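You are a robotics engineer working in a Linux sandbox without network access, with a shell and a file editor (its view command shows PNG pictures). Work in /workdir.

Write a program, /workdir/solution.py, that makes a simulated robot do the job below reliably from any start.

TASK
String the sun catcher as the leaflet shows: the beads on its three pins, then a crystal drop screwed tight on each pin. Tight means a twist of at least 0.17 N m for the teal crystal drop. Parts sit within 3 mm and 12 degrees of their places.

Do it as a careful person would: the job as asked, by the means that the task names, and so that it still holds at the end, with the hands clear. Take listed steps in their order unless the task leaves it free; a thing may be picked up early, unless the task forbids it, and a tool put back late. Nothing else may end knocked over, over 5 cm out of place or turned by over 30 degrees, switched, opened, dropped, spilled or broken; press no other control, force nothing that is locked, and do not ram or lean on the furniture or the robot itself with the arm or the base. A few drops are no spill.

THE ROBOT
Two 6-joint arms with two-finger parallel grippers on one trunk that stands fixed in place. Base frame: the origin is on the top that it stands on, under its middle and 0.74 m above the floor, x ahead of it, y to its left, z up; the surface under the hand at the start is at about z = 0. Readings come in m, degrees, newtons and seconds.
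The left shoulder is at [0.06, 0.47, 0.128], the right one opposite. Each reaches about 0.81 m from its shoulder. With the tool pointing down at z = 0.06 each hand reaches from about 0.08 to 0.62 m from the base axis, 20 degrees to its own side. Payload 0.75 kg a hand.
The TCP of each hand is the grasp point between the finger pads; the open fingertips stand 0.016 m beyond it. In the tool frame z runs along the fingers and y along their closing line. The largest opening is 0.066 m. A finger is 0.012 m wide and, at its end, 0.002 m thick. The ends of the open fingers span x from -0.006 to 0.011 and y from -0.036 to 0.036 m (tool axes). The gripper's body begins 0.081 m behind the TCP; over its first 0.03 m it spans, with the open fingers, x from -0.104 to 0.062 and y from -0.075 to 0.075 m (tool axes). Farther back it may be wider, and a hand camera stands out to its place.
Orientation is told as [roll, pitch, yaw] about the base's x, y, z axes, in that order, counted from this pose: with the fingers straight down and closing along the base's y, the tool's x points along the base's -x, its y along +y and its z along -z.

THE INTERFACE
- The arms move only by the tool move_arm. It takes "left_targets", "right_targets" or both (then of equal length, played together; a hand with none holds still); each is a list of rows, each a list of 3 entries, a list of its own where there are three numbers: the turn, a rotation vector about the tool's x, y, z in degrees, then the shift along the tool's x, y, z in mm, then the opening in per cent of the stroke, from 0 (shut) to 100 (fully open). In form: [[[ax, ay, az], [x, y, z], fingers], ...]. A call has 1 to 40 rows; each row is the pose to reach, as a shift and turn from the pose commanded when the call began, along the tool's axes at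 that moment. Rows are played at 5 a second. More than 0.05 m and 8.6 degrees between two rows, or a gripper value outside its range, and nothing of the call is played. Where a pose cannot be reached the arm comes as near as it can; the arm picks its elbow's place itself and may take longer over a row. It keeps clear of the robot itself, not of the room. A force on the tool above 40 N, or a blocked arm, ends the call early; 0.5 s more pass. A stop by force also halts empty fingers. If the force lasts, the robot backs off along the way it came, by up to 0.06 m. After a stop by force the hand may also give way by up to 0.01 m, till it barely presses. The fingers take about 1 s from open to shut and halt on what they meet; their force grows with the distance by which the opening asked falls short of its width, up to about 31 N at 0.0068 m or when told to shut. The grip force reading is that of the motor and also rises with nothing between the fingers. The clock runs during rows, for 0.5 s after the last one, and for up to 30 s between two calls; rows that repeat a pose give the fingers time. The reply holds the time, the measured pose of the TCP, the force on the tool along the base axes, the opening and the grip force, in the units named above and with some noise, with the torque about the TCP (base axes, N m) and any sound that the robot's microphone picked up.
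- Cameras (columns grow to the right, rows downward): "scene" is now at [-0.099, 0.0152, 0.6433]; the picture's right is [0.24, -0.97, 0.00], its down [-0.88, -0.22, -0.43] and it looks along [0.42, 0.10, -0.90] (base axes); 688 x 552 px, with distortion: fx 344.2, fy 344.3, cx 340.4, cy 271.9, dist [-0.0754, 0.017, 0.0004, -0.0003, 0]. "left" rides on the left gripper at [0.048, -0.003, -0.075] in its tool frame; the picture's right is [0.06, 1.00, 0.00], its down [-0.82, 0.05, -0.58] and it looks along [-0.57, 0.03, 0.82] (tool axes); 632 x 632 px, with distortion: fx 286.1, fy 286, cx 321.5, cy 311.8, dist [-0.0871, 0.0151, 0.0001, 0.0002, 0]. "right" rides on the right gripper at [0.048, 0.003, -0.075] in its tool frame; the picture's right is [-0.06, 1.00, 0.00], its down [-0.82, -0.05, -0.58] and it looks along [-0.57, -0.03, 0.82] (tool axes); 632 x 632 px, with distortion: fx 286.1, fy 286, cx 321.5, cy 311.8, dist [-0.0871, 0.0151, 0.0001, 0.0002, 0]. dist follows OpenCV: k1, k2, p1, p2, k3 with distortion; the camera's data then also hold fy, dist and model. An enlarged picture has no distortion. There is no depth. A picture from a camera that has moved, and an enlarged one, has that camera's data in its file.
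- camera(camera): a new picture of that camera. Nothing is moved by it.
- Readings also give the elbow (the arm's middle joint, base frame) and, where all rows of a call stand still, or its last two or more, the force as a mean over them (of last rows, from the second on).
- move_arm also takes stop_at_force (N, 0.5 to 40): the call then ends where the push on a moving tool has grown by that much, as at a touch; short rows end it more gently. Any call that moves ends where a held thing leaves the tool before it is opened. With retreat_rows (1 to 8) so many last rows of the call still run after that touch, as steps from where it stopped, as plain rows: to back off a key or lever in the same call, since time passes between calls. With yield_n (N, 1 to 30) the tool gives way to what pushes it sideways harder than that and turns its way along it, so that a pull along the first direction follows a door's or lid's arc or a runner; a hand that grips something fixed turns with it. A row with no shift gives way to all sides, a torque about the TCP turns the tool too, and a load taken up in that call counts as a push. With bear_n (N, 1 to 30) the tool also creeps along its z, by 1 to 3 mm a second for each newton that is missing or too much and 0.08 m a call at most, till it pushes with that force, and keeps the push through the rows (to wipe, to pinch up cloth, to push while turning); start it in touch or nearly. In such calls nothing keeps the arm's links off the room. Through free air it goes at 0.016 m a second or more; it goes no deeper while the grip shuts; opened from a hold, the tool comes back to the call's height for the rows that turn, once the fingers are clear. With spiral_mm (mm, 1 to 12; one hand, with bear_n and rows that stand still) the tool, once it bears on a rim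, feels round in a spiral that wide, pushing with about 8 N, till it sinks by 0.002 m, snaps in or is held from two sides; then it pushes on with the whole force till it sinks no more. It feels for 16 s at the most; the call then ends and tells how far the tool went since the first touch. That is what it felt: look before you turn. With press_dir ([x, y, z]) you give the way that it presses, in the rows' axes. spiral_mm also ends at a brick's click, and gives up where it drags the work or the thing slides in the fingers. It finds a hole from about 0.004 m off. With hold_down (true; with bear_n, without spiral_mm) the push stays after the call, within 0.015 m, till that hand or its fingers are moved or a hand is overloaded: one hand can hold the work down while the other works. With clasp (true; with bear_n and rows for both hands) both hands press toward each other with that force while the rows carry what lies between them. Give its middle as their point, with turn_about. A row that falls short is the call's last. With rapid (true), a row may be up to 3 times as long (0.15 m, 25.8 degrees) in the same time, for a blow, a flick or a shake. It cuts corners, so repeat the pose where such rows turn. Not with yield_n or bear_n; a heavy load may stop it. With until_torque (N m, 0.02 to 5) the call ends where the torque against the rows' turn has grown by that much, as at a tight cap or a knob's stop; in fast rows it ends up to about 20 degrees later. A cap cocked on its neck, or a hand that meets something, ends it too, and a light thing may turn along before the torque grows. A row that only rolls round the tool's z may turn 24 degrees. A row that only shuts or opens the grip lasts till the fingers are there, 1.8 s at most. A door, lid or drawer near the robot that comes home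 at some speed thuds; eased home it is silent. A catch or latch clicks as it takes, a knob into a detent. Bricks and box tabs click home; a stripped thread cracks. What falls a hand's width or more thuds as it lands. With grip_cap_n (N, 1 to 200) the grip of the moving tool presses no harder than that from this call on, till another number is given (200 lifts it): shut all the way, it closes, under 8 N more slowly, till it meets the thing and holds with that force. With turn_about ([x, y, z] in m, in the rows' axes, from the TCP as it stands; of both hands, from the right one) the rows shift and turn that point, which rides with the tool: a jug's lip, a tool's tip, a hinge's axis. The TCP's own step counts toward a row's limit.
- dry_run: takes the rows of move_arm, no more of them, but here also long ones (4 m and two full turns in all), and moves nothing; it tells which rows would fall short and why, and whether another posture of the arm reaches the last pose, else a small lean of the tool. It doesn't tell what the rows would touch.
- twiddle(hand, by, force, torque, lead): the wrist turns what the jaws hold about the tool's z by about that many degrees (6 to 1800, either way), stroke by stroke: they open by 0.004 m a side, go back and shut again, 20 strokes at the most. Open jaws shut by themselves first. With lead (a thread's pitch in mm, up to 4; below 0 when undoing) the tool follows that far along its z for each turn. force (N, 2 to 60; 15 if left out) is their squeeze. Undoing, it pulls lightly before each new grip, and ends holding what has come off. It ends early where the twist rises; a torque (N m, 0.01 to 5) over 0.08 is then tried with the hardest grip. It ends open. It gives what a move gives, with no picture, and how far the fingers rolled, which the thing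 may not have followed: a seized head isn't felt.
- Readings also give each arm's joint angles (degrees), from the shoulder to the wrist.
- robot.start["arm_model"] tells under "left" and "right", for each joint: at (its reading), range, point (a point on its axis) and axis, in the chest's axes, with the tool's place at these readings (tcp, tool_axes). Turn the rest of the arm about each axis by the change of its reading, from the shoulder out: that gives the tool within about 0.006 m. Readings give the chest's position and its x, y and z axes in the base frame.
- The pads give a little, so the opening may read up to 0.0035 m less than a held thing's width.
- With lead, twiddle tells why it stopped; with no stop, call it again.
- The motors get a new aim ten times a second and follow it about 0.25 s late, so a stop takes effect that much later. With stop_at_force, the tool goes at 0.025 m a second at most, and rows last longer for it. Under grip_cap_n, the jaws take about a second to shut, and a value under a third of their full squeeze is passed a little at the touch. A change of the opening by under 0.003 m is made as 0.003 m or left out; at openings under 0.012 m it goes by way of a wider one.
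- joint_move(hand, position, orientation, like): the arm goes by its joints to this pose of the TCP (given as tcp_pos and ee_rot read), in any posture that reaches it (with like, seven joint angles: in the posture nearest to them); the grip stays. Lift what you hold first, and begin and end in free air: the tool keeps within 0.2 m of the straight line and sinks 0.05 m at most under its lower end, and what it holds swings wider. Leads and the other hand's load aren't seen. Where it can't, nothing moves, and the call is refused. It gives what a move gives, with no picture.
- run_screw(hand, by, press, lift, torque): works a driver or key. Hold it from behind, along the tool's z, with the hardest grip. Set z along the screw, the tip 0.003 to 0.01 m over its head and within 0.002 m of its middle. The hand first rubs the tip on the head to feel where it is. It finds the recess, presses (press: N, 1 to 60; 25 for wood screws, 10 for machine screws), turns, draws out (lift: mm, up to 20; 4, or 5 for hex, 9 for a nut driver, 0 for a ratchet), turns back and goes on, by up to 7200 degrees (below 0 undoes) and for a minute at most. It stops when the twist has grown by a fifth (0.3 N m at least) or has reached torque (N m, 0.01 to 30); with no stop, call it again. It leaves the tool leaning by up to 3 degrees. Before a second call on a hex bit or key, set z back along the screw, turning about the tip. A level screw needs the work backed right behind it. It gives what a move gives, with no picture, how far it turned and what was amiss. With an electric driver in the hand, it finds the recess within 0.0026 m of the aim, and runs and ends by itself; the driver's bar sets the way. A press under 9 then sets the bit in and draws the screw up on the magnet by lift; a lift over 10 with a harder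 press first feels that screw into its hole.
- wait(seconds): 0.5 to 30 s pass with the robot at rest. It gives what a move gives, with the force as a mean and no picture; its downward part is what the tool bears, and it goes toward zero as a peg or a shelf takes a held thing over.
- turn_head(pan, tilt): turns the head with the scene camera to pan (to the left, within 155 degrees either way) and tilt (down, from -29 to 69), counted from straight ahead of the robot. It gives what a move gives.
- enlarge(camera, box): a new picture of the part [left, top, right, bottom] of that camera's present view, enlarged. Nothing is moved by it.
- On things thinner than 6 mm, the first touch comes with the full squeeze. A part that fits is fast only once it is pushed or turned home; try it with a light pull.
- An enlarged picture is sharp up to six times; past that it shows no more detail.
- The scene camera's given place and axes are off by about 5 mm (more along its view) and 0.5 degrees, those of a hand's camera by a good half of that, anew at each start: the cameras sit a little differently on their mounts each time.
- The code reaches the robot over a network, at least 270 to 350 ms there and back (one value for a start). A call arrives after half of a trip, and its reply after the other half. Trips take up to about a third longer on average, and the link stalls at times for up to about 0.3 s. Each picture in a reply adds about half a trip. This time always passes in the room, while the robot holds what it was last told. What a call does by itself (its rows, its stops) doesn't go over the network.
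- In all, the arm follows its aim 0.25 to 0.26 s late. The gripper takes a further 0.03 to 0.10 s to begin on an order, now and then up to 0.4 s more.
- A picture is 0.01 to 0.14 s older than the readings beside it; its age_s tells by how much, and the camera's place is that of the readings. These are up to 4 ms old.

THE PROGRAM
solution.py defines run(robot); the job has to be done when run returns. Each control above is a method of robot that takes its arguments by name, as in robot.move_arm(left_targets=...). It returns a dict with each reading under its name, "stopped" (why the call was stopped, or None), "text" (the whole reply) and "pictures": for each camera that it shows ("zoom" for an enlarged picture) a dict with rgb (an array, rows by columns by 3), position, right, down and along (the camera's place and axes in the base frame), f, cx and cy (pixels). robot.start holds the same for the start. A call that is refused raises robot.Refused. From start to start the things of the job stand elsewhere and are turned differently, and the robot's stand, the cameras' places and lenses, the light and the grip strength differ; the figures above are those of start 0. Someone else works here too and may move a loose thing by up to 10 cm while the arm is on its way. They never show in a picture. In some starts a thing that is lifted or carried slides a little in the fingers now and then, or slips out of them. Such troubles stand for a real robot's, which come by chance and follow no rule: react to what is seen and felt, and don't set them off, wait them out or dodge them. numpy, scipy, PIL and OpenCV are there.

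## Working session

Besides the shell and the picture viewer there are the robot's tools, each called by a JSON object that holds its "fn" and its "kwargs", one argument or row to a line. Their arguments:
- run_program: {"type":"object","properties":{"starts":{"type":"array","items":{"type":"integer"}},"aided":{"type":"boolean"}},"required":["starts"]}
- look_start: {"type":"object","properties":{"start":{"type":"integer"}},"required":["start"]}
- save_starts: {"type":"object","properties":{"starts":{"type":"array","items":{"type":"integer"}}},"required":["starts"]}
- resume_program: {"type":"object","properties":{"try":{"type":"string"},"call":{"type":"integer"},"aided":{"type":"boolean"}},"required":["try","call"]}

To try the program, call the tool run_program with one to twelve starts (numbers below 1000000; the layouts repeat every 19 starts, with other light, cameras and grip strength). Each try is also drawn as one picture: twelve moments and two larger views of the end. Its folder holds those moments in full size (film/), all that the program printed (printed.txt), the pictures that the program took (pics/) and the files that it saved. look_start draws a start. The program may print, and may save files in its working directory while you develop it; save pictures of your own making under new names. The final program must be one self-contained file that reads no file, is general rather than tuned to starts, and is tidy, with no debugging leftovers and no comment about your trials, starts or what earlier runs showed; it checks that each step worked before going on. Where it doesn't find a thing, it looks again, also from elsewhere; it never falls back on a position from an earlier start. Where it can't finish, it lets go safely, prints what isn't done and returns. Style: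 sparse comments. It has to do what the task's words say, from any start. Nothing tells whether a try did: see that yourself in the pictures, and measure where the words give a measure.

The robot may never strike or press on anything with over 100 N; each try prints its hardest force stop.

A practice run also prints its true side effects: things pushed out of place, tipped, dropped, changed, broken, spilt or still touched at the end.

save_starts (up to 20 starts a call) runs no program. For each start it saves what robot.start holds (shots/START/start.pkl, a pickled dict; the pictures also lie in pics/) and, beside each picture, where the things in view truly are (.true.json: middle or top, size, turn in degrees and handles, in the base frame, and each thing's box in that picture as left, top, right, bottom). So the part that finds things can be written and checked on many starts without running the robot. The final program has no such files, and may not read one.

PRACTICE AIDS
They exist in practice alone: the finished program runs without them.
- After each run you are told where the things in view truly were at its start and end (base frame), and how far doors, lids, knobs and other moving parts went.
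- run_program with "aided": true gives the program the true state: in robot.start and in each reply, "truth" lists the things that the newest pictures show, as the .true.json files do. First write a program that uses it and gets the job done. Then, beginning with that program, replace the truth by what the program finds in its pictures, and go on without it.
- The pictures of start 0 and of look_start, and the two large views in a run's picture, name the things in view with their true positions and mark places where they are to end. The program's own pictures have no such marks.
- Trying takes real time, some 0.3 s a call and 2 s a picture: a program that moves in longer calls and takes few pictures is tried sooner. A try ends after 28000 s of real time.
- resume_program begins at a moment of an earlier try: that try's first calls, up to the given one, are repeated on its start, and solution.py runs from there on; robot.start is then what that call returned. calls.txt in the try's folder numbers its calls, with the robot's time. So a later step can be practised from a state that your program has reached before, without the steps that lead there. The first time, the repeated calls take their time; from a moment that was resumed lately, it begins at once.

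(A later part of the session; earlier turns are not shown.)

```bash
cd /workdir && cat src/f_room.py src/g_sight.py
```

```text
# ---------------------------------------------------------------- keeping clear

def balls_along(start, end, radius, spacing):
    points = np.linspace(start, end, int(length(np.subtract(end, start)) / spacing) + 2)
    return np.c_[points, np.full(len(points), radius)]


class Thing:
    """Something loose on the table. Its pose is known once a hand has had a close look."""

    def __init__(self, name, place, pose=None):
        self.name, self.place, self.pose = name, place, pose
        self.misses, self.tried = 0, []


class Room:
    """The stand, the loose things and all else that the hands keep clear of."""

    SHEET_RISE, KIT_REACH = (140, 265), 408

    def __init__(self):
        self.stand, self.feet, self.jars, self.things = None, [], [], []
        self.strung = [[], [], []]

    def recognise(self, spots):
        """The things for these spots: those known at such a place already, else new ones."""
        things = []
        for name, place in spots:
            if -20 < place[0] < 590 and -480 < place[1] < 630:
                known = [thing for thing in self.things if thing.name == name and length(thing.place - place) < 16]
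                if known and known[0].pose is None:
                    known[0].place = place
                things.append(known[0] if known else Thing(name, place))
        return things

    def add(self, spots):
        self.things += [thing for thing in self.recognise(spots) if thing not in self.things]

    def is_near(self, thing):
        """Whether a thing belongs to this kit for sure: farther off lie another kit's stones in like colours."""
        return thing.name == DROP.name or length(thing.place - self.stand[:3, 3]) < self.KIT_REACH

    def loose(self, kind, near=True):
        return [thing for thing in self.things
                if thing.name == kind.name and thing.misses < 4 and self.is_near(thing) == near]

    def seat(self, pin, string):
        """Where the last part of a string sits on a pin, in the stand's frame."""
        return frame(None, [*TIPS[pin, :2], BAR_TOP + sum(2 * kind.half for kind in string) - string[-1].half])

    def top(self, pin):
        return self.stand @ self.seat(pin, self.strung[pin])

    def seated(self):
        return [(kind, self.seat(pin, string[:n + 1])) for pin, string in enumerate(self.strung)
                for n, kind in enumerate(string)]

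    def sheet(self, foot, margin=0):
        along = unit(foot[1] - foot[0])
        ends = foot + np.outer([-margin, margin], along)
        return np.vstack([ends, ends + self.SHEET_RISE[0] * np.cross(along, UP) + self.SHEET_RISE[1] * UP])

    def screens(self):
        """Bodies whose colours are not to be taken for loose things."""
        bodies = [np.vstack([self.sheet(foot, 8) + [x, 0, 0] for x in (-4, 20)]) for foot in self.feet]
        bodies += [lathe([(58, 0), (30, 170)], 12), block([-200, -32, 100], [10, 32, 170]),
                   np.vstack([ring(32, 170, 8), ring(32, 480, 8) - [170, 0, 0]])]
        bodies += [lathe([(104, 0), (104, 20), (65, 150)], 12) + [60, y, 0] for y in (-470, 470)]
        fixtures = [block([-37, -82, 0], [37, 82, 13]), block([-18, -73, 0], [18, 73, 45])]
        fixtures += [carry(seat, kind.points * 1.3) for kind, seat in self.seated()]
        return [Solid(points) for points in bodies + [carry(self.stand, points) for points in fixtures]]

    def balls(self, spared=None, pin=None):
        """Obstacles as rows of x, y, z and radius, without a thing or a pin that is to be touched."""
        balls = [balls_along([0, 0, 0], [0, 0, 140], 38, 20), balls_along([0, 0, 140], [-170, 0, 480], 38, 25),
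                 np.c_[ring(42, 0, 12), np.full(12, 20)]]
        for y in (-470, 470):
            balls += [balls_along([60, y, 30], [60, y, 130], 72, 25),
                      np.c_[ring(88, 6, 36) + [60, y, 0], np.full(36, 16)]]
        for foot in self.feet:
            a, b, c, d = self.sheet(foot)
            balls += [balls_along(a + t * (c - a), b + t * (d - b), 13, 26) for t in np.linspace(0, 1, 12)]
        balls += [balls_along(jar, jar + 62 * UP, 40, 20) for jar in self.jars]
        if self.stand is not None:
            own = [balls_along([x, -74, 6], [x, 74, 6], 8, 10) for x in (-29, 29)]
            own += [balls_along([-29, y, 6], [29, y, 6], 8, 10) for y in (-74, 74)]
            own += [balls_along([x, -61, 31], [x, 61, 31], 12, 12) for x in (-8, 8)]
            own += [balls_along(tip * [1, 1, 0], tip, 4, 5) for n, tip in enumerate(TIPS) if n != pin]
            own += [[[*seat[:3, 3], kind.bulk + 1]] for kind, seat in self.seated()
                    if pin is None or seat[1, 3] != TIPS[pin, 1]]
            own = np.vstack(own)
            balls.append(np.c_[carry(self.stand, own[:, :3]), own[:, 3]])
        balls += [[[*thing.place, 22 if thing.name == "teal" else 13]] for thing in self.things if thing is not spared]
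        return np.vstack(balls)


def clearance(arm, joints, opening, balls, load=None):
    """For each posture, the gap that hand, forearm and load (a ball in the tool's frame) keep."""
    tool, _, pivots = arm.links(joints)
    near = length(balls[:, :3] - tool[:, None, :3, 3]).min(0) < 480
    balls = balls[near]
    local = carry(inverse(tool), balls[:, :3]).astype(np.float32)
    beside = local.copy()
    beside[..., 1] = np.abs(local[..., 1]) - opening / 2
    gaps = (beside @ FINGER_PLANES[:, :3].T + FINGER_PLANES[:, 3]).max(-1)
    for low, high in HAND_BOXES.astype(np.float32):
        gaps = np.minimum(gaps, length(np.maximum(np.maximum(low - local, local - high), 0)))
    forearm, offsets = (pivots[:, 4] - pivots[:, 2])[:, None], balls[:, :3] - pivots[:, None, 2]
    share = np.clip((offsets * forearm).sum(-1) / (forearm ** 2).sum(-1), 0, 1)
    gaps = np.minimum(gaps, length(offsets - share[..., None] * forearm) - 40)
    if load is not None:
        gaps = np.minimum(gaps, length(local - load[:3]) - load[3])
    corners = np.vstack([block(low, high) for low, high in HAND_BOXES])
    return np.minimum((gaps - balls[:, 3]).min(1), carry(tool, corners)[..., 2].min(1) - 5)


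def routes(arm, ends, room_at):
    """Yields lists of postures to pass between two ends, the simplest first."""

    def lifted(start, height):
        pose = arm.tool(start)
        inward = unit((arm.shoulder - pose[:3, 3]) * [1, 1, 0])
        tries = shifted(backed(pose, max(height - pose[2, 3], 0)), np.outer([0, 25, 50, 80, 120], inward))
        joints, found = arm.solve(tries, np.tile(start, (5, 1)))
        return joints[found][:1]

    def eased(start):
        joints, found = arm.solve(shifted(backed(arm.tool(start), 35), ring(40, 0, 12)), np.tile(start, (12, 1)))
        return joints[(found * (room_at(joints) + room_at((joints + start) / 2))).argmax()] if found.any() else start

    def hub(place):
        joints, found = arm.solve(frame(pointing_down(np.arange(12) * 30 * DEG), np.multiply(place, [1, arm.sign, 1])))
        return joints[found][np.argsort(np.abs(joints[found, 5] - ends[:, 5].mean()))[:1]]

    for sidestep in (False, True):
        first, last = map(eased, ends) if sidestep else ends
        yield [first, last]
        for z in (110, 160, 215, 250):
            yield [first, lifted(first, z), lifted(last, z), last]
        for z, (x, y) in product((130, 220), ((170, 230), (170, 90), (260, 300))):
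            yield [first, lifted(first, z), hub([x, y, z]), lifted(last, z), last]


def find_ways(arm, goal, balls):
    """Yields runs of joint angles that lead to the goal clear of everything, the simplest first."""
    room_at = partial(clearance, arm, opening=max(arm.opening, arm.width), balls=balls, load=arm.load())
    ends = np.array([arm.joints, goal])
    poses, at_ends, narrow = arm.tool(ends), room_at(ends), []
    for route in routes(arm, ends, room_at):
        stops = np.vstack([ends[0], *route, ends[1]])
        pairs = [(a, b) for a, b in zip(stops, stops[1:]) if np.abs(a - b).max() > 1e-4] or [ends]
        legs = [arm.line(a, b, 15, 3.5 * DEG) for a, b in pairs]
        if any(leg is None for leg in legs):
            continue
        path = np.vstack(legs)
        tools = arm.tool(path)
        away = length(tools[:, None, :3, 3] - poses[:, :3, 3])
        wanted = np.minimum(12, (at_ends - 2 + 0.2 * away).min(1))
        spare = (room_at(path) - wanted).min()
        spare = min(spare, (tools[:, 2, 3] - np.minimum(60, poses[:, 2, 3].min() - 2)).min())
        rows = np.vstack([leg[::-2][::-1] for leg in legs])
        if spare >= 0:
            yield rows
        elif spare > -6:
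            narrow.append((spare, rows))
    yield from (rows for _, rows in sorted(narrow, key=lambda way: -way[0]))

# ---------------------------------------------------------------- close looks and calibration

def fingers(opening):
    return [Solid((FINGER + [0, opening / 2, 0]) * [1, side, 1]) for side in (-1, 1)]


def finger_covers(arm):
    return [(finger, inverse(arm.mount()), 0.7) for finger in fingers(arm.width)]


def fit_fingers(view, arm):
    """Where the spot between the fingertips lies in the camera's frame, or None."""
    pose, solids = inverse(arm.mount()) @ frame(None, FINGERTIP), [Solid(f.points - FINGERTIP) for f in fingers(arm.width)]
    near = dict(keep=lambda seen: length(seen) > length(pose[:3, 3]) - 22)
    start, _ = slide(view, solids, pose, 7 * view.focal[0] / pose[2, 3], 0.07, **near)
    fit = Fit(view, solids, start, np.diag(1 / np.repeat([5, 0.4 * DEG], 3) ** 2), pose, **near)
    show("fingers", view, fit, solids, pose)  #D
    return fit.pose[:3, 3] if fit.share > 0.7 else None


def stand_covers(room, pose):
    covers = [(clamp, pose, 1.0) for clamp in CLAMPS]
    return covers + [(solid, pose @ seat, 1.5) for kind, seat in room.seated() for solid in kind.solids]


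def fit_stand(view, room, pose, shift, tilt, covers=(), level=False):
    """Fits the stand, expected at pose in the camera's frame within shift and tilt; if level, in that pose's plane."""
    rise, slope = (0.5, 0.08 * DEG) if level else (shift, tilt)
    weights = np.linalg.inv(block_diag(spread(rise, shift, pose[:3, 2]), spread(tilt, slope, pose[:3, 2])))
    reach = 2 * shift * view.focal[0] / pose[2, 3] + 3
    steps = np.arange(-2, 3) * 0.8 * tilt if tilt > 0.6 * DEG else np.array([-1, 0, 1]) * tilt
    start, starts = pose, []
    for axis in (2, 2) if level else (2, 1, 0, 2, 1):
        covered = [*covers, *stand_covers(room, start)]
        tries = [slide(view, STAND, start @ frame(turn(step * np.eye(3)[axis])), reach, shift / pose[2, 3], covers=covered)
                 for step in steps * (0.5 if len(starts) > 2 * len(steps) else 1)]
        starts += tries
        start = max(tries, key=lambda entry: entry[1])[0]
        reach = min(reach, 10)
    covered = [*covers, *stand_covers(room, start)]
    fits = [Fit(view, STAND, start, weights, pose, (4, 3, 2, 1.5), covers=covered)
            for start, _ in sorted(starts, key=lambda entry: -entry[1])[:10:2]]
    fit = max(fits, key=lambda fit: fit.merit)
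    return fit if fit.share > 0.55 and fit.count > 80 else None


def fit_part(view, kind, poses, shift, tilt, covers=()):
    """The best fit of a part from among these starting poses in the camera's frame."""
    starts = []
    for pose in poses:
        reach = shift * view.focal[0] / pose[2, 3]
        start, score = slide(view, kind.solids, pose, reach, min(shift / pose[2, 3], 0.04), covers=covers)
        starts.append((score, start, pose))
    fits = []
    for _, start, pose in sorted(starts, key=lambda entry: -entry[0])[:4 + len(poses) // 6]:
        spin = np.pi / kind.facets if kind.facets else 1e-3
        doubt = block_diag(shift ** 2 * np.eye(3), spread(spin, tilt, pose[:3, 2]))
        fits.append(Fit(view, kind.solids, start, np.linalg.inv(doubt), pose, (8, 6, 4, 3, 2, 1.5), covers=covers))
    fit = max(fits, key=lambda fit: fit.merit)
    if kind.facets and len(poses) > 3:
        fits.append(fit_part(view, kind, spun(kind, fit.pose), 2, tilt, covers))
    return max(fits, key=lambda fit: fit.merit)


def spun(kind, pose):
    """The pose at some turns about the hole, enough to meet a faceted part's."""
    angles = np.arange(3) * 2 * np.pi / (3 * kind.facets) if kind.facets else [0]
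    return [pose @ frame(turn(UP * a)) for a in angles]


def tumbled(kind):
    """Orientations in which a part may have come to lie."""
    tilts = (0, 90) if kind is DROP else (0, 25, 48, 70, 90)
    rotations = [turn(UP * heading) @ turn([0, tilt * DEG, 0]) for tilt in tilts
                 for heading in np.linspace(0, 2 * np.pi, int(1 + 19 * np.sin(tilt * DEG)), endpoint=False)]
    return np.array(rotations) @ turn(UP * np.pi / (kind.facets or 1))


def convincing(fit, kind):
    return fit.share > 0.6 and (kind is DROP or fit.rim_share > 0.4 or fit.merit > 1.2)


class Calibration:
    """Works out the arms' and cameras' errors and the stand's place from all that was seen."""

    def __init__(self, arms, room):
        self.arms, self.room = arms, room
        self.head_errors = np.zeros(6)
        # x, y and yaw of each place where the stand has stood; a sighting names its place by number.
        self.places, self.heads = np.zeros((0, 3)), []
        self.stands = {arm: [] for arm in arms}
        self.heights = {arm: [] for arm in arms}
        self.seats = {arm: None for arm in arms}

    def sighting(self, source, pose, doubt):
        doubt = doubt + np.diag(np.repeat([0.6, 0.15 * DEG], 3) ** 2)
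        return len(self.places) - 1, source, pose, np.linalg.cholesky(np.linalg.inv(doubt)).T

    def head_camera(self, told, errors=None):
        errors = self.head_errors if errors is None else errors
        return told @ frame(turn(errors[3:]), errors[:3])

    def note_head(self, view, fit):
        """Takes in the head's sight of the stand, if that is the first or the stand has moved."""
        pose = self.head_camera(view.told) @ fit.pose
        if self.heads:
            _, told, earlier, _ = self.heads[-1]
            change = gap(pose, self.head_camera(told) @ earlier)
            log("stand change", change[:3], change[3:] / DEG)  #D
            if length(np.cross(change[:3], unit(pose[:3, 3] - view.told[:3, 3]))) < 1.2 and abs(change[5]) < 0.7 * DEG:
                return
        self.places = np.vstack([self.places, [*pose[:2, 3], turn_of(pose[:3, :3])[2]]])
        self.heads.append(self.sighting(view.told, fit.pose, fit.doubt()))
        self.update()

    @staticmethod
    def split(values):
        places = values[38:].reshape(-1, 3)
        return values[:6], values[6:38].reshape(2, 16), frame(turn(places * UP), places * [1, 1, 0])

    def misfits(self, values):
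        head_errors, arm_errors, stands = self.split(values)

        def of_stand(sightings, camera, errors):
            places, sources, poses, weights = map(np.array, zip(*sightings))
            return (weights @ gap(poses, inverse(camera(sources, errors)) @ stands[places])[..., None]).ravel()

        misfits = [head_errors / np.r_[5, 5, 9, np.full(3, 0.6 * DEG)], of_stand(self.heads, self.head_camera, head_errors)]
        for arm, errors in zip(self.arms, arm_errors):
            misfits.append(errors / Arm.DOUBT)
            if self.stands[arm]:
                misfits.append(of_stand(self.stands[arm], arm.camera, errors))
            if self.heights[arm]:
                joints, poses, heights = map(np.array, zip(*self.heights[arm]))
                misfits.append(((arm.camera(joints, errors) @ poses)[:, 2, 3] - heights) / 1.5)
            if self.seats[arm] is not None:
                misfits.append((carry(arm.mount(errors), self.seats[arm]) - FINGERTIP) / 0.2)
        return np.concatenate(misfits)

    def update(self):
        values = np.r_[self.head_errors, self.arms[0].errors, self.arms[1].errors, self.places.ravel()]
        scale = np.r_[np.repeat([5, DEG], 3), Arm.DOUBT, Arm.DOUBT, [5, 5, DEG] * len(self.places)]
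        values = least_squares(self.misfits, values, x_scale=scale, loss="soft_l1", f_scale=2.5, ftol=1e-4).x
        self.head_errors, (self.arms[0].errors, self.arms[1].errors), stands = self.split(values)
        self.places, self.room.stand = values[38:].reshape(-1, 3), stands[-1]
```

```bash
cd /workdir && cat src/h_job.py; cat dev/debug.py
```

```text
# ---------------------------------------------------------------- getting about and looking

def grid(*axes):
    return [axis.ravel() for axis in np.meshgrid(*axes)]


def tilt_of(pose):
    return angle(pose[:3, 2], UP)


class Bench:
    """Both arms at the table: moves them clear of things and keeps the map of it."""

    def __init__(self, robot):
        self.robot, self.room = robot, Room()
        self.left, self.right = self.arms = Arm(robot, "left"), Arm(robot, "right")
        self.calibration = Calibration(self.arms, self.room)
        self.head_lens = View(robot.start["pictures"]["scene"])
        self.parked, self.calibrated, self.searches = set(), set(), 0

    def follow(self, arm, goal):
        for path in find_ways(arm, goal, self.room.balls()):
            if arm.reaches(path, arm.opening):
                return arm.play(path)
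        raise Trouble(f"the {arm.side} arm has no clear way")

    def park(self, arm):
        if arm not in self.parked:
            self.follow(arm, arm.solve(frame(DOWNWARD, [250, 480 * arm.sign, 230]))[0])
            self.parked.add(arm)

    def make_room(self, arm):
        self.park(self.right if arm is self.left else self.left)

    def travel(self, arm, goal):
        self.make_room(arm)
        self.parked.discard(arm)
        self.follow(arm, goal)

    def rate(self, arm, poses, opening, balls, load=None):
        """Joint angles for the poses, and a cost that is infinite where one is out of reach or not clear."""
        joints, found = arm.solve(poses)
        cost, opening = np.full(len(poses), np.inf), np.broadcast_to(opening, len(poses))
        for some in np.array_split(np.flatnonzero(found), found.sum() // 200 + 1):
            if len(some):
                spare = clearance(arm, joints[some], opening[some, None], balls, load)
                cost[some] = np.where(spare > 0, (np.maximum(12 - spare, 0) / 6) ** 2, np.inf)
        folded = np.maximum(joints[:, 2] + joints[:, 4] / 3 - 160 * DEG, 0) / (2 * DEG)
        return joints, cost + folded + np.maximum(np.abs(joints[:, 5]) - 150 * DEG, 0) / (10 * DEG)

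    def survey(self):
        """Maps the table from the head's camera."""
        for arm in self.arms:
            self.park(arm)
        view = take_picture(self.robot, "scene", self.head_lens)
        if not self.find_stand(view) and self.room.stand is None:
            raise Trouble("the stand is not in sight")
        flat = Flat(view, self.calibration.head_camera(view.told))
        self.room.feet = flat.sheets(self.room.stand[0, 3] + 50)
        screens = self.room.screens()
        self.room.jars = flat.jars(screens)
        hidden = [thing for thing in self.room.things if not thing.misses and flat.covered(thing.place, screens, 6)]
        seen = self.room.recognise(flat.spots(screens))
        self.room.things = seen + [thing for thing in hidden if thing not in seen]
        log("map", self.room.stand[:2, 3], " ".join(f"{t.name}:{t.place[0]:.0f},{t.place[1]:.0f}" for t in self.room.things))  #D

    def find_stand(self, overview):
        camera = self.calibration.head_camera(overview.told)
        for place in Flat(overview, camera).plates() + ([] if self.room.stand is None else [self.room.stand]):
            guess = inverse(camera) @ place
            view = take_picture(self.robot, "scene", self.head_lens, carry(guess, 60 * UP), 110)
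            guess = inverse(self.calibration.head_camera(view.told)) @ place
            fit = fit_stand(view, self.room, guess, 10, 1.5 * DEG, level=bool(self.calibrated))
            show("head", view, fit, STAND, guess)  #D
            if fit:
                self.calibration.note_head(view, fit)
                return True
        return False

    def spots_near(self, arm, place, radius):
        """The things that the hand's camera shows on the table round a place."""
        view = arm.look()
        hand = [Solid(carry(arm.tool(), finger.points)) for finger in fingers(arm.width)]
        spots = Flat(view, arm.camera(view.joints)).spots(self.room.screens() + hand)
        return [spot for spot in spots if length(spot[1] - place) < radius]

    def search(self, kind):
        """Looks over the table with the hands' cameras, from other sides each time, until such a part is seen."""
        self.searches += 1
        yaw, lean = grid(np.arange(12) * 30 * DEG, np.array([-20, 0]) * DEG)
        rotations = pointing_down(yaw, lean)
        offsets = [(100, 100), (-100, 120), (60, 320), (100, -130), (-110, -120), (40, -300)]
        for offset in np.roll(offsets, 1 - self.searches, axis=0):
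            arm, target = self.left if offset[1] > 0 else self.right, self.room.stand[:3, 3] + [*offset, 0]
            poses = frame(rotations, target - rotations @ carry(arm.mount(), 310 * UP))
            joints, cost = self.rate(arm, poses, arm.opening, self.room.balls() + [0, 0, 0, 15])
            cost += np.cos(yaw + 2.1 * self.searches) + lean
            if cost.min() == np.inf:
                continue
            self.calibrate(arm)
            try:
                self.travel(arm, joints[cost.argmin()])
            except Trouble:
                continue
            self.room.add(self.spots_near(arm, target, 210))
            log("search", offset, [(t.place[:2], t.misses) for t in self.room.loose(kind)])  #D
            if self.room.loose(kind):
                return

    def sight_stand(self, arm, shift, tilt):
        """The stand's pose as the arm sees it now, or None; the look also goes into the calibration."""
        view = arm.look(carry(inverse(arm.camera(arm.joints)) @ self.room.stand, 70 * UP), 90 + 2 * shift)
        guess, covers = inverse(arm.camera(view.joints)) @ self.room.stand, finger_covers(arm)
        if arm.kind:
            covers += [(solid, inverse(arm.mount()) @ arm.held, 1) for solid in arm.kind.solids]
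        fit = fit_stand(view, self.room, guess, shift, tilt, covers)
        show("stand", view, fit, STAND, guess)  #D
        if not fit:
            return None
        self.calibration.stands[arm].append(self.calibration.sighting(view.joints, fit.pose, fit.doubt()))
        self.calibration.update()
        camera, leeway = arm.camera(view.joints), np.diag(np.repeat([0.9, 0.3 * DEG], 3) ** 2)
        expected = inverse(camera) @ self.room.stand
        return camera @ nudged(expected, leeway @ np.linalg.solve(leeway + fit.doubt(), gap(fit.pose, expected)))

    def glimpse_stand(self, arm):
        """A rough first calibration from the outline of the stand's plate."""
        view = arm.look()
        camera = arm.camera(view.joints)
        plates = [pose for pose in Flat(view, camera).plates() if length((pose - self.room.stand)[:3, 3]) < 110]
        if plates:
            pose = inverse(camera) @ plates[0]
            doubt = block_diag(spread(40, 4, pose[:3, 3]), spread(1.5 * DEG, 20 * DEG, pose[:3, 2]))
            self.calibration.stands[arm] = [self.calibration.sighting(view.joints, pose, doubt)]
            self.calibration.update()
        return bool(plates)

    def calibrate(self, arm):
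        """Looks at the fingertips, and at the stand from postures as unlike as may be."""
        if arm in self.calibrated:
            return
        yaw, lean, cant, away = grid(np.arange(12) * 30 * DEG, np.array([-20, 0, 25]) * DEG,
                                     np.array([-25, 0, 25]) * DEG, [185, 260])
        rotations = pointing_down(yaw, lean, cant)
        poses = frame(rotations, carry(self.room.stand, 50 * UP) - rotations[:, :, 2] * away[:, None])
        joints, cost = self.rate(arm, poses, arm.opening, self.room.balls() + [0, 0, 0, 12])
        plainness = away / 100 + np.abs(lean) + np.abs(cant) + np.abs(joints[:, 5]) / 5
        joints = joints[cost < 1][np.argsort(plainness[cost < 1])]
        visited, seen = [], 0
        while seen < (6 if arm is self.left else 4) and len(visited) < min(12, len(joints)):
            apart = [length((joints - other) * [1, 1, 1, 1, 1, 0.4]) for other in visited]
            visited.append(joints[np.min(apart, axis=0).argmax() if apart else 0])
            try:
                self.travel(arm, visited[-1])
            except Trouble:
                continue
            if self.calibration.seats[arm] is None:
                self.calibration.seats[arm] = fit_fingers(arm.look(carry(inverse(arm.mount()), FINGERTIP), 42), arm)
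            if seen or self.glimpse_stand(arm):
                seen += self.sight_stand(arm, *((6, 2 * DEG) if seen < 3 else (3, 0.8 * DEG))) is not None
                if seen == 1:
                    del self.calibration.stands[arm][:-1]
        log("cal", arm.side, seen, len(visited), arm.errors[:10] / DEG, arm.errors[10:13], arm.errors[13:] / DEG, self.room.stand[:2, 3], "t", arm.time)  #D
        if seen < 3 or self.calibration.seats[arm] is None:
            raise Trouble(f"the {arm.side} hand's camera does not make out the stand")
        self.calibrated.add(arm)

    def inspect(self, arm, thing):
        """Finds a thing again under the hand and measures how it lies. False if it is not there."""
        kind, spots = KINDS[thing.name], self.spots_near(arm, thing.place, 70)
        camera = arm.camera(arm.joints)
        alike = sorted((place for name, place in spots if name == thing.name), key=lambda p: length(p - thing.place))
        place = alike[0] if alike and length(alike[0] - thing.place) < 25 else thing.place
        self.room.add([spot for spot in spots if length(spot[1] - place) > 22])
        view = arm.look(carry(inverse(camera), place), kind.bulk + 7)

        def fitted(rotations, tilt):
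            heights = np.array([kind.resting(rotation) for rotation in rotations])
            centres = place + np.outer(heights - place[2], camera[:3, 3] - place) / (camera[2, 3] - place[2])
            return fit_part(view, kind, inverse(camera) @ frame(rotations, centres), 7, tilt, finger_covers(arm))

        fit = fitted(np.array(spun(kind, np.eye(4) if thing.pose is None else thing.pose))[:, :3, :3], 3 * DEG)
        if not convincing(fit, kind) or kind is DROP and thing.pose is None:
            fit = max(fit, fitted(tumbled(kind), 12 * DEG), key=lambda fit: fit.merit)
        show(kind.name, view, fit, kind.solids, inverse(camera) @ frame(None, place))  #D
        pose = camera @ fit.pose
        height = kind.resting(pose[:3, :3])
        stranger = not self.room.is_near(thing) and fit.rim_share < 0.5
        if fit.share < 0.55 or abs(pose[2, 3] - height) > 9 or stranger:
            return False
        self.calibration.heights[arm].append((view.joints, fit.pose, height))
        self.calibration.update()
        thing.pose = arm.camera(view.joints) @ fit.pose
        thing.place = thing.pose[:3, 3]
        log(" at", thing.place, "dz", pose[2, 3] - height, "tilt", tilt_of(thing.pose) / DEG)  #D
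        return True

    def sight_held(self, arm):
        """Measures anew how the part sits in the fingers."""
        kind, guess = arm.kind, inverse(arm.mount()) @ arm.held
        if not arm.holds():
            raise Trouble(f"the {kind.name} part is not in the hand")
        view = arm.look(guess[:3, 3], kind.bulk + 5)
        fit = fit_part(view, kind, spun(kind, guess), 4, 6 * DEG, finger_covers(arm))
        if not convincing(fit, kind):
            turns = np.vstack([np.outer(np.arange(-6, 7), [0, 1, 0]), np.outer([-3, -2, -1, 1, 2, 3], arm.rested)])
            rolled = frame(turn(turns * 12 * DEG) @ arm.held[:3, :3], arm.held[:3, 3])
            wider = fit_part(view, kind, inverse(arm.mount()) @ rolled, 8, 10 * DEG, finger_covers(arm))
            fit = max(fit, wider, key=lambda fit: fit.merit)
        show(kind.name, view, fit, kind.solids, guess)  #D
        if fit.share < 0.45:
            raise Trouble(f"the {kind.name} part is not made out in the hand")
        arm.held = arm.mount() @ fit.pose
        if kind is not DROP and arm.held[2, 2] > 0:
            arm.held = arm.held @ frame(DOWNWARD)
        log(" held", arm.held[:3, 3], np.degrees(arm.held[:2, 2]), "width", arm.width)  #D

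    def sight_top(self, pin, expected=None):
        """The pose of the top part on the pin, or None if it is not seen about where it belongs."""
        arm, kind = self.left, self.room.strung[pin][-1]
        expected = self.room.top(pin) if expected is None else expected
        view = arm.look(carry(inverse(arm.camera(arm.joints)), expected[:3, 3]), kind.bulk + 5)
        guess = inverse(arm.camera(view.joints)) @ expected
        fit = fit_part(view, kind, spun(kind, guess), 4, 4 * DEG, finger_covers(arm))
        show("top " + kind.name, view, fit, kind.solids, guess)  #D
        off, ray = gap(fit.pose, guess)[:3], unit(guess[:3, 3])
        log(" top", (arm.camera(view.joints) @ fit.pose)[:3, 3] - self.room.top(pin)[:3, 3], np.degrees(turn_of((arm.camera(view.joints) @ fit.pose)[:3, :3])[2]) % 45)  #D
        if fit.share > 0.5 and length(np.cross(off, ray)) < (7 if kind is DROP else 2.5) and abs(off @ ray) < 7:
            return arm.camera(view.joints) @ fit.pose
        return None

import pickle,time as _time
np.set_printoptions(suppress=True,linewidth=250,precision=1)
_N=[0]; _FITS=[]
def log(*a): print(*[round(float(x),2) if isinstance(x,(float,np.floating)) else x for x in a])
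def show(tag,view,fit,solids,guess):
    _N[0]+=1; im=view.rgb[:,:,::-1].copy()
    def dot(p,c): cv2.circle(im,(int(p[0]*16),int(p[1]*16)),14,c,-1,cv2.LINE_AA,4)
    if fit is not None and hasattr(fit,'edges'):
        P,_,_,good,_=fit.edges
        for p,g in list(zip(view.project(carry(fit.pose,P)),good))[::2]: dot(p,(0,255,0) if g else (0,0,255))
        g=gap(fit.pose,guess); txt='%d %s sh %.2f rim %.2f m %.2f n %d'%(_N[0],tag,fit.share,fit.rim_share,fit.merit,fit.count); print('  #',txt,g[:3],g[3:]/DEG)
    else:
        for p in edge_points(view,solids,guess,8)[1]: dot(p,(255,0,255))
        txt='%d %s none'%(_N[0],tag); print('  #',txt)
    cv2.putText(im,txt,(4,24),0,0.8,(0,255,255),2); cv2.imwrite('fit%03d.jpg'%_N[0],im)
    _FITS.append(dict(n=_N[0],tag=tag,pic=_NP[0],guess=guess,pose=None if fit is None else fit.pose,joints=getattr(view,'joints',None),widths=[a.width for a in _JOB[0].arms],errors=[a.errors.copy() for a in _JOB[0].arms],strung=[[k.name for k in s] for s in _JOB[0].room.strung]))
_NP=[0]; _tp=take_picture
def take_picture(*a,**k):
    _NP[0]+=1; return _tp(*a,**k)
_JOB=[None]; _ji=Job.__init__
def _init(s,robot): _JOB[0]=s; _ji(s,robot)
Job.__init__=_init
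_run=run
def run(robot):
    try: _run(robot)
    except Exception:
        import traceback; print(traceback.format_exc()[-1500:])
    j=_JOB[0]; pickle.dump(dict(fits=_FITS,stand=j.room.stand,errors=[a.errors for a in j.arms],head=j.calibration.head_errors),open('log.pkl','wb')); print(' '*2500)
```

```bash
cd /workdir && cat src/i_job.py
```

```text
# ---------------------------------------------------------------- the job

HOVER = 36.0
STEEPEST = 49 * DEG
WOUND = 155 * DEG
# A drop runs freely down its thread for at least this far, and must bear before the second.
FREE_RUN, LONGEST_RUN = 5.2 * 360 * DEG, 10 * 360 * DEG
# Twists in N m beyond the idle wrist's: first felt, tight with a margin for the reading, aimed at.
FELT, TIGHT, FIRM = 0.1, 0.2, 0.27


def grip_choices(kind, pose):
    """Tool orientations for gripping a part that lies at pose, with the opening and a cost for each."""
    leans = np.array([-46, -42, -34, -22, -10, 0, 10, 17, 24, 34, 44, 48]) * DEG
    if min(tilt_of(pose), np.pi - tilt_of(pose)) < 12 * DEG:
        yaw, lean = grid(np.arange(24) * 15 * DEG, leans)
        skew = 0 * yaw
    else:
        # Where the fingers cannot get square across a lying part, they take it askew or by its ends.
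        side, skew, lean = grid([0, np.pi], np.array([0, 90, -15, 15, -30, 30, -42, 42]) * DEG, leans)
        yaw = np.arctan2(pose[1, 2], pose[0, 2]) + side + skew
    endwise = skew > 60 * DEG
    cost = np.abs(lean) / (10 * DEG) + np.where(endwise, 16, np.abs(skew) / DEG)
    return pointing_down(yaw, lean), np.where(endwise, 2 * kind.half, kind.width) + 16, cost


def grip_poses(kind, pose, rotations):
    """Tool poses with the part's middle between the fingertips, and which of them stay off the table."""
    upright_drop = kind is DROP and tilt_of(pose) < 15 * DEG
    ahead, least = (0, 7) if upright_drop else (2, 10.5)
    lowest = kind.resting(pose[:3, :3]) + (rotations[:, 2] @ (FINGER[:2] - [ahead, 0, 0]).T).min(1)
    depth = np.maximum(least, (2 - lowest) / -rotations[:, 2, 2])
    grip = np.c_[np.full_like(depth, ahead), 0 * depth, depth]
    return frame(rotations, pose[:3, 3] - (rotations @ grip[..., None])[..., 0]), depth < 14.5


def levelled(up, yaws):
    """Tool orientations that bring this direction of the tool upright."""
    return turn(np.outer(yaws, UP)) @ swing(DOWNWARD @ up, UP) @ DOWNWARD


def stops_left(arm, kind, axis):
    """How often a part must be put down again if its axis lies like this in the tool's frame."""
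    if kind is not DROP:
        axis = axis * np.where(axis[..., 2:] > 0, -1, 1)
    slant = np.arccos(np.clip(-axis[..., 2], -1, 1))
    usable = slant < 5 * DEG if kind is DROP else (slant < 26 * DEG) & (axis[..., 0] < 0.2)
    return np.where(usable & (arm.side == "left"), 0, np.where(slant < STEEPEST, 1, 2))


def sits_well(arm):
    centred = arm.kind is not DROP or length(arm.held[:2, 3]) < 2
    return centred and stops_left(arm, arm.kind, arm.held[:3, 2]) == 0


class Job(Bench):
    STOP_COST = 12

    def __init__(self, robot):
        super().__init__(robot)
        self.head_poses = cycle([(5, 60), (20, 66), (-10, 55)])
        # Whether the last bead was seen to go on its pin.
        self.threaded = False
        # How far each drop was turned, what the wrist bore while drops ran down, the finished pins.
        self.turned, self.twists, self.tight = [0, 0, 0], [], set()

    # -- picking up and putting down

    def grasps(self, arm, thing, pose):
        """Ways to grip a part that lies at pose: the tool's poses, postures to look from, openings and costs."""
        kind, balls = KINDS[thing.name], self.room.balls(thing)
        rotations, openings, cost = grip_choices(kind, pose)
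        poses, clear = grip_poses(kind, pose, rotations)
        cost += self.rate(arm, poses, openings, balls)[1]
        looks, more = self.rate(arm, backed(poses, HOVER), openings, balls)
        cost += more / 2 + np.abs(looks[:, 5] - arm.joints[5]) / (120 * DEG)
        cost += self.STOP_COST * stops_left(arm, kind, pose[:3, 2] @ rotations)
        for tried in thing.tried:
            cost += 6 * (np.abs(looks - tried).max(1) < 20 * DEG)
        return poses, looks, openings, np.where(clear, cost, np.inf)

    def best_grasp(self, thing):
        pose = frame(None, [*thing.place[:2], KINDS[thing.name].half]) if thing.pose is None else thing.pose
        options = []
        for arm in self.arms:
            options += [(arm, *option) for option in zip(*self.grasps(arm, thing, pose)) if option[-1] < np.inf]
            if any(option[-1] < self.STOP_COST for option in options):
                break
        for arm, pose, look, opening, cost in sorted(options, key=lambda option: option[-1])[:100]:
            self.make_room(arm)
            if arm.admits([look, arm.solve(pose, look)[0]], opening):
                log("plan", thing.name, thing.place, arm.side, cost, opening, look / DEG, "t", arm.time)  #D
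                return arm, pose, look, opening
        thing.misses += 1
        raise Trouble(f"neither hand can get at a {thing.name} part")

    def pick(self, thing):
        """Takes the thing up and returns the arm that holds it."""
        kind, looker = KINDS[thing.name], None
        for looks in range(6):
            arm, pose, look, opening = self.best_grasp(thing)
            off = gap(arm.tool(look), arm.tool())
            if looker is arm and (looks > 2 or length(off[:3]) < 12 and length(off[3:]) < 25 * DEG):
                break
            if arm not in self.calibrated:
                self.calibrate(arm)
                continue
            arm.opening = opening
            thing.tried.append(look)
            self.travel(arm, look)
            if not self.inspect(arm, thing):
                thing.misses += 1
                raise Trouble(f"a {kind.name} part is not where it was seen")
            thing.tried.pop()
            looker = arm
        else:
            raise Trouble(f"no grip on a {kind.name} part suits")
        thing.tried.append(look)
        arm.opening, point = opening, carry(inverse(pose), thing.place)
        if length(off[3:]) > 25 * DEG:
            self.travel(arm, look)
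        arm.go(backed(pose, 14))
        arm.settle(backed(pose, 12), point, 1.5, 3, 3)
        arm.go(backed(pose, 3))
        ok = arm.settle(pose, point, 0.7 if kind is DROP else 1.2, 0.9, 5)
        held = inverse(arm.tool()) @ thing.pose
        log(" take", ok, held[:3, 3], "t", arm.time)  #D
        held[1, 3] = 0
        arm.grip(0)
        self.room.things.remove(thing)
        arm.kind, arm.held, arm.rested = kind, held, arm.tool()[2, :3]
        arm.go(backed(pose, HOVER))
        self.sight_held(arm)
        return arm

    def put_down(self, arm):
        """Puts the held part on a free spot where the left hand can take it well, upright if may be."""
        kind, balls, opening = arm.kind, self.room.balls(), max(arm.width, arm.kind.width) + 16
        upright = angle(arm.held[:3, 2], -UP) < STEEPEST + 4 * DEG
        x, y = grid(np.arange(100, 420, 30.0), np.arange(-60, 360, 30.0))
        spots = np.c_[x, y, 0 * x + 10]
        room = (length(spots[:, None] - balls[:, :3]) - balls[:, 3]).min(1)
        detour = length(spots - arm.tool()[:3, 3]) / 150 + np.maximum(length(spots - self.left.shoulder) - 450, 0) / 60
        spot_cost = np.where(room > 28, detour + np.maximum(60 - room, 0) / 10, np.inf)
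        spot, yaw = grid(np.argsort(spot_cost)[:70], np.arange(12) * 30 * DEG)

        def placed(spots, yaws):
            axis = arm.held[:3, 2]
            rotations = levelled(axis if upright else unit(arm.rested - axis * (axis @ arm.rested)), yaws)
            height = kind.resting(rotations[0] @ arm.held[:3, :3])
            return frame(rotations, spots * [1, 1, 0] + height * UP - rotations @ arm.held[:3, 3])

        poses = placed(spots[spot], yaw)
        cost = spot_cost[spot] + self.rate(arm, poses, opening, balls)[1]
        hovers, more = self.rate(arm, backed(poses, HOVER), opening, balls)
        cost += more + np.abs(hovers - arm.joints).sum(1) / (200 * DEG)
        for best in np.argsort(cost)[:min(80, np.isfinite(cost).sum())]:
            thing = Thing(kind.name, spots[spot[best]], poses[best] @ arm.held)
            if self.grasps(self.left, thing, thing.pose)[-1].min() < (3 if upright else self.STOP_COST + 6.5):
                break
        else:
            raise Trouble(f"there is no place to put the {kind.name} part")
        log("put", kind.name, upright, thing.place, cost[best], hovers[best] / DEG)  #D
        self.travel(arm, hovers[best])
        with suppress(Trouble):
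            self.sight_held(arm)
        pose = placed(thing.place[None], yaw[best:best + 1])[0]
        if not arm.holds() or length(gap(pose, poses[best])[3:]) > 10 * DEG:
            raise Trouble(f"the {kind.name} part has shifted in the fingers")
        arm.go(backed(pose, 6))
        arm.settle(shifted(pose, 4 * UP), arm.held[:3, 3], 3, 1.5, 3)
        arm.go(shifted(pose, -1.5 * UP), 2, free=False)
        thing.pose = arm.tool() @ arm.held
        thing.place = thing.pose[:3, 3]
        log(" down", thing.place, arm.tool()[:3, 3] - pose[:3, 3], tilt_of(thing.pose) / DEG, arm.force)  #D
        # Barely open at first, so that a part that would roll comes to rest between the fingers.
        self.let_go(arm, arm.width + 5)
        self.room.things.append(thing)
        arm.grip(opening)
        arm.go(backed(pose, HOVER))
        return thing

    def let_go(self, arm, opening):
        arm.kind = arm.held = None
        arm.grip(opening)

    def choose(self, kind):
        if not self.room.loose(kind):
            self.search(kind)
        things = self.room.loose(kind) or self.room.loose(kind, near=False)
        if not things:
            raise Trouble(f"no {kind.name} part is in sight")
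        middle = (self.room.stand[:3, 3] + self.left.shoulder) / 2
        return min(things, key=lambda thing: length(thing.place - middle) + 100 * (thing.misses + len(thing.tried)))

    def fetch(self, kind):
        """Gets a part into the left hand in a grip that suits the pins."""
        thing = self.choose(kind)
        for _ in range(5):
            arm = self.pick(thing)
            if sits_well(arm):
                return
            thing = self.put_down(arm)
        raise Trouble(f"the {kind.name} part does not come to sit well in the hand")

    # -- at the pins

    def mouth(self):
        """The held part's lower opening, in the tool's frame."""
        return carry(self.left.held, -self.left.kind.half * UP)

    def over(self, tip, yaws, height):
        rotations = levelled(self.left.held[:3, 2], np.atleast_1d(yaws))
        poses = frame(rotations, tip + height * UP - rotations @ self.mouth())
        return poses if np.ndim(yaws) else poses[0]

    def approach(self, pin):
        """Carries the part over the pin, turned so that the camera sees the stand, and returns that yaw."""
        arm, tip = self.left, carry(self.room.stand, TIPS[pin])
        yaws, balls = np.arange(-18, 18) * 10 * DEG, self.room.balls(pin=pin)
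        joints, cost = self.rate(arm, self.over(tip, yaws, 18), arm.width, balls)
        cost += self.rate(arm, self.over(tip, yaws, -22), arm.kind.width + 12, balls)[1]
        cost += np.abs(yaws - (55 if pin == 1 else -55) * DEG) / (30 * DEG)
        log("approach", pin, yaws[cost.argmin()] / DEG, cost.min(), "t", arm.time)  #D
        if cost.min() == np.inf:
            raise Trouble("the pin is out of reach")
        self.travel(arm, joints[cost.argmin()])
        return yaws[cost.argmin()]

    def line_up(self, pin, yaw):
        """Brings the part's opening just over the pin's tip, and returns where that tip is."""
        arm = self.left
        self.sight_held(arm)
        arm.settle(self.over(carry(self.room.stand, TIPS[pin]), yaw, 16), self.mouth(), 2, 3, 2)
        stand = self.sight_stand(arm, 2, 0.5 * DEG)
        if stand is None:
            raise Trouble("the stand is not made out")
        tip = carry(stand, TIPS[pin])
        log(" tip", tip, tip - carry(self.room.stand, TIPS[pin]))  #D
        arm.go(self.over(tip, yaw, 5))
        self.sight_held(arm)
        outward = (tip - arm.shoulder) * [1, 1, 0]
        drift = 4 * (tip - arm.shoulder)[2] * outward / length(outward) ** 2
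        ok = arm.settle(self.over(tip - drift, yaw, 3.2), self.mouth(), 0.45, 1.5)
        log(" settled", ok, carry(arm.tool(), self.mouth()) - tip, "t", arm.time, arm.force)  #D
        return tip

    def off_tip(self, tip):
        """How far the part's opening is beside the pin, and how far over its tip."""
        off = carry(self.left.tool(), self.mouth()) - tip
        log(" off", off, self.left.force)  #D
        return length(off[:2]), off[2]

    def enter(self, pin, yaw):
        """Lowers the held part onto the pin's tip, and returns where that tip is."""
        arm = self.left
        push, least = (6, 2.2) if arm.kind is DROP else (7, 3.5)
        for _ in range(4):
            tip = self.line_up(pin, yaw)
            if arm.kind is DROP and not sits_well(arm):
                raise Trouble("the drop has shifted in the fingers")
            arm.dip(self.off_tip(tip)[1] + push)
            self.sight_held(arm)
            beside, above = self.off_tip(tip)
            if beside < 3 and above < -least:
                return tip
            arm.lift(16 - above)
        raise Trouble(f"the {arm.kind.name} part does not go on its pin")

    def set_on(self, pin, kind):
        """Fetches a part and sets it on the pin. Returns the tool's pose at the tip, None if the part slipped there."""
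        self.fetch(kind)
        yaw = self.approach(pin)
        try:
            at_tip = self.over(self.enter(pin, yaw), yaw, 0)
        except Trouble:
            if self.left.holds():
                self.withdraw(pin)
                raise
            at_tip = None
        self.room.strung[pin].append(kind)
        return at_tip

    def withdraw(self, pin):
        """Lifts the hand straight up from the pin."""
        arm = self.left
        rise = TIPS[pin, 2] + (62 if DROP in self.room.strung[pin] else 38) - arm.tool()[2, 3]
        if rise > 0:
            arm.lift(rise)

    def release(self, pin):
        self.let_go(self.left, self.room.strung[pin][-1].width + 12)
        self.withdraw(pin)

    def look_round(self, pin):
        """Looks for the top part on the pin from other sides; its pose or None."""
        seat = self.room.top(pin)[:3, 3]
        for yaw in np.array([0, 180, -90]) * DEG:
            rotations = pointing_down(yaw, np.array([20, 10, 0]) * DEG)
            poses = frame(rotations, seat - rotations[:, :, 2] * (TIPS[pin, 2] + 65 - seat[2]))
            joints, cost = self.rate(self.left, poses, self.left.opening, self.room.balls())
            if cost.min() < np.inf:
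                self.travel(self.left, joints[cost.argmin()])
                pose = self.sight_top(pin)
                if pose is not None:
                    return pose
        return None

    def strayed(self, kind):
        """Whether more such parts lie on the table than are still needed."""
        self.survey()
        needed = sum(whole.count(kind) - strung.count(kind) for whole, strung in zip(STRINGS, self.room.strung))
        return len(self.room.loose(kind)) > needed

    def string(self, pin, count):
        """Makes sure that the pin holds the first count beads of its string."""
        strung, kind = self.room.strung[pin], STRINGS[pin][count - 1]
        if len(strung) < count:
            at_tip = self.set_on(pin, kind)
            self.threaded = at_tip is not None
            try:
                if self.threaded:
                    room = TIPS[pin, 2] - self.room.top(pin)[2, 3] + kind.half - 3
                    self.left.go(shifted(at_tip, -min(22 if pin else 50, room) * UP), 6, free=False)
            finally:
                self.release(pin)
            if self.sight_top(pin) is not None:
                return
        if self.look_round(pin) is None and (not self.threaded or self.strayed(kind)):
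            strung.pop()
            raise Trouble(f"the {kind.name} bead is not on its pin")

    # -- the drops

    def grip_drop(self, pin, expected):
        """Centres the open fingers on the drop that sits on the pin, and shuts them."""
        arm, drop = self.left, self.sight_top(pin, expected)
        if drop is None:
            raise Trouble("the drop is not made out on its pin")
        rotation = arm.tool()[:3, :3]
        arm.settle(frame(swing(rotation[:, 2], -UP) @ rotation, drop[:3, 3] + 7 * UP), 7 * UP, 0.6, 1.2)
        arm.kind, arm.held = DROP, inverse(arm.tool()) @ drop
        arm.grip(0)

    def regrip(self, pin):
        arm = self.left
        drop = frame(None, carry(arm.tool(), arm.held[:3, 3]))
        self.let_go(arm, DROP.width + 12)
        arm.roll(arm.joints[5] - WOUND)
        self.grip_drop(pin, drop)

    def return_to_drop(self, pin):
        arm = self.left
        self.let_go(arm, DROP.width + 12)
        drop = self.look_round(pin)
        if drop is None:
            self.room.strung[pin].pop()
            self.turned[pin] = 0
            raise Trouble("the drop is not on its pin")
        poses = frame(pointing_down(np.arange(12) * 30 * DEG), drop[:3, 3] + 7 * UP)
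        joints, cost = self.rate(arm, shifted(poses, 45 * UP), arm.opening, self.room.balls(pin=pin))
        best = (cost - joints[:, 5]).argmin()
        if cost[best] == np.inf:
            raise Trouble("the drop is out of reach")
        self.travel(arm, joints[best])
        arm.settle(shifted(poses[best], 45 * UP), 7 * UP, 1.5, 3, 3)
        arm.go(poses[best])
        return drop

    def run_down(self, pin):
        """Turns the drop down its thread, stroke by stroke, until the wrist feels it bear."""
        arm, step = self.left, 22 * DEG
        while self.turned[pin] < LONGEST_RUN:
            if arm.joints[5] < step - WOUND:
                self.regrip(pin)
            by = np.clip(FREE_RUN - self.turned[pin], step, arm.joints[5] + WOUND)
            self.turned[pin] += by
            try:
                self.twists.append(arm.roll(by, until_torque=FIRM) if by > 2 * step else arm.roll(by))
            except Trouble:
                log(" roll stop", arm.text[-200:])  #D
                return
            print("%.0f:%.2f" % (self.turned[pin] / DEG, self.twists[-1]), end=" ")  #D
            if self.twists[-1] > np.median(self.twists) + FELT:
                return
        raise Trouble("the drop does not come to bear")

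    def tighten(self, pin):
        """Twists the drop in short bites, as slipping fingers would drag the stand. Returns the twist reached."""
        idle, reached = np.median(self.twists or 0), 0
        for _ in range(4):
            self.regrip(pin)
            twists = []
            for _ in range(6):
                twists.append(self.left.roll(5 * DEG) - idle)
                print("%.2f" % twists[-1], end=" ")  #D
                if len(twists) >= 3:
                    reached = max(reached, np.mean(twists[-3:]))
                    if not FELT / 2 < reached < FIRM:
                        return reached
        return reached

    def screw(self, pin):
        """Makes sure that the pin has its drop, and that this is tight."""
        if pin in self.tight:
            return
        if DROP in self.room.strung[pin]:
            drop = self.return_to_drop(pin)
        else:
            drop = None if self.set_on(pin, DROP) is not None else self.room.top(pin)
        try:
            if drop is not None:
                self.let_go(self.left, DROP.width + 12)
                self.grip_drop(pin, drop)
            twist = 0
            while twist < FELT:
                self.run_down(pin)
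                twist = self.tighten(pin)
            log("\nTWIST pin", pin, twist, "idle", np.median(self.twists), "t", self.left.time)  #D
            self.let_go(self.left, DROP.width + 12); self.sight_top(pin)  #D
            if twist < TIGHT:
                raise Trouble(f"the drop took a twist of only {twist:.2f} N m")
            self.tight.add(pin)
        finally:
            self.release(pin)
        self.survey()

    # -- the whole

    def prepare(self):
        pan, tilt = next(self.head_poses)
        self.robot.turn_head(pan=pan, tilt=tilt)
        self.survey()
        self.calibrate(self.left)
        self.room.things = []
        self.survey()

    def empty_hands(self):
        for arm in self.arms:
            if arm.holds():
                self.put_down(arm)
            elif arm.kind or arm.width < arm.opening - 3:
                self.let_go(arm, 36)

    def persist(self, step, *arguments):
        """Does a step; after any trouble it empties the hands, looks again and tries anew."""
        for attempt in range(8):
            try:
                if attempt and self.calibrated:
                    self.empty_hands()
                    self.survey()
                return step(*arguments)
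            except (Trouble, self.robot.Refused) as trouble:
                print(f"Trouble: {trouble}.")
        raise Trouble("the same step failed again and again")

    def stand_back(self):
        for action in (self.empty_hands, lambda: self.park(self.left), lambda: self.park(self.right)):
            try:
                action()
            except (Trouble, self.robot.Refused) as trouble:
                print(f"Trouble: {trouble}.")

    def undone(self):
        lines = []
        for pin, name in enumerate(("middle", "left", "right")):
            missing = [kind.name + " bead" for kind in STRINGS[pin][len(self.room.strung[pin]):]]
            missing += [] if pin in self.tight else ["tight drop"]
            if missing:
                lines.append(f"Not done: the {name} pin lacks its {', '.join(missing)}.")
        return lines


def run(robot):
    job = Job(robot)
    try:
        job.persist(job.prepare)
        for pin, string in enumerate(STRINGS):
            for count in range(1, len(string) + 1):
                job.persist(job.string, pin, count)
        # The middle drop goes on last: it would be in the way of the hand turning over a side pin.
        for pin in (1, 2, 0):
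            job.persist(job.screw, pin)
    except Trouble as trouble:
        print(f"Giving up: {trouble}.")
    job.stand_back()
    print("\n".join(job.undone()) or "The sun catcher is strung and its drops are tight.")
```

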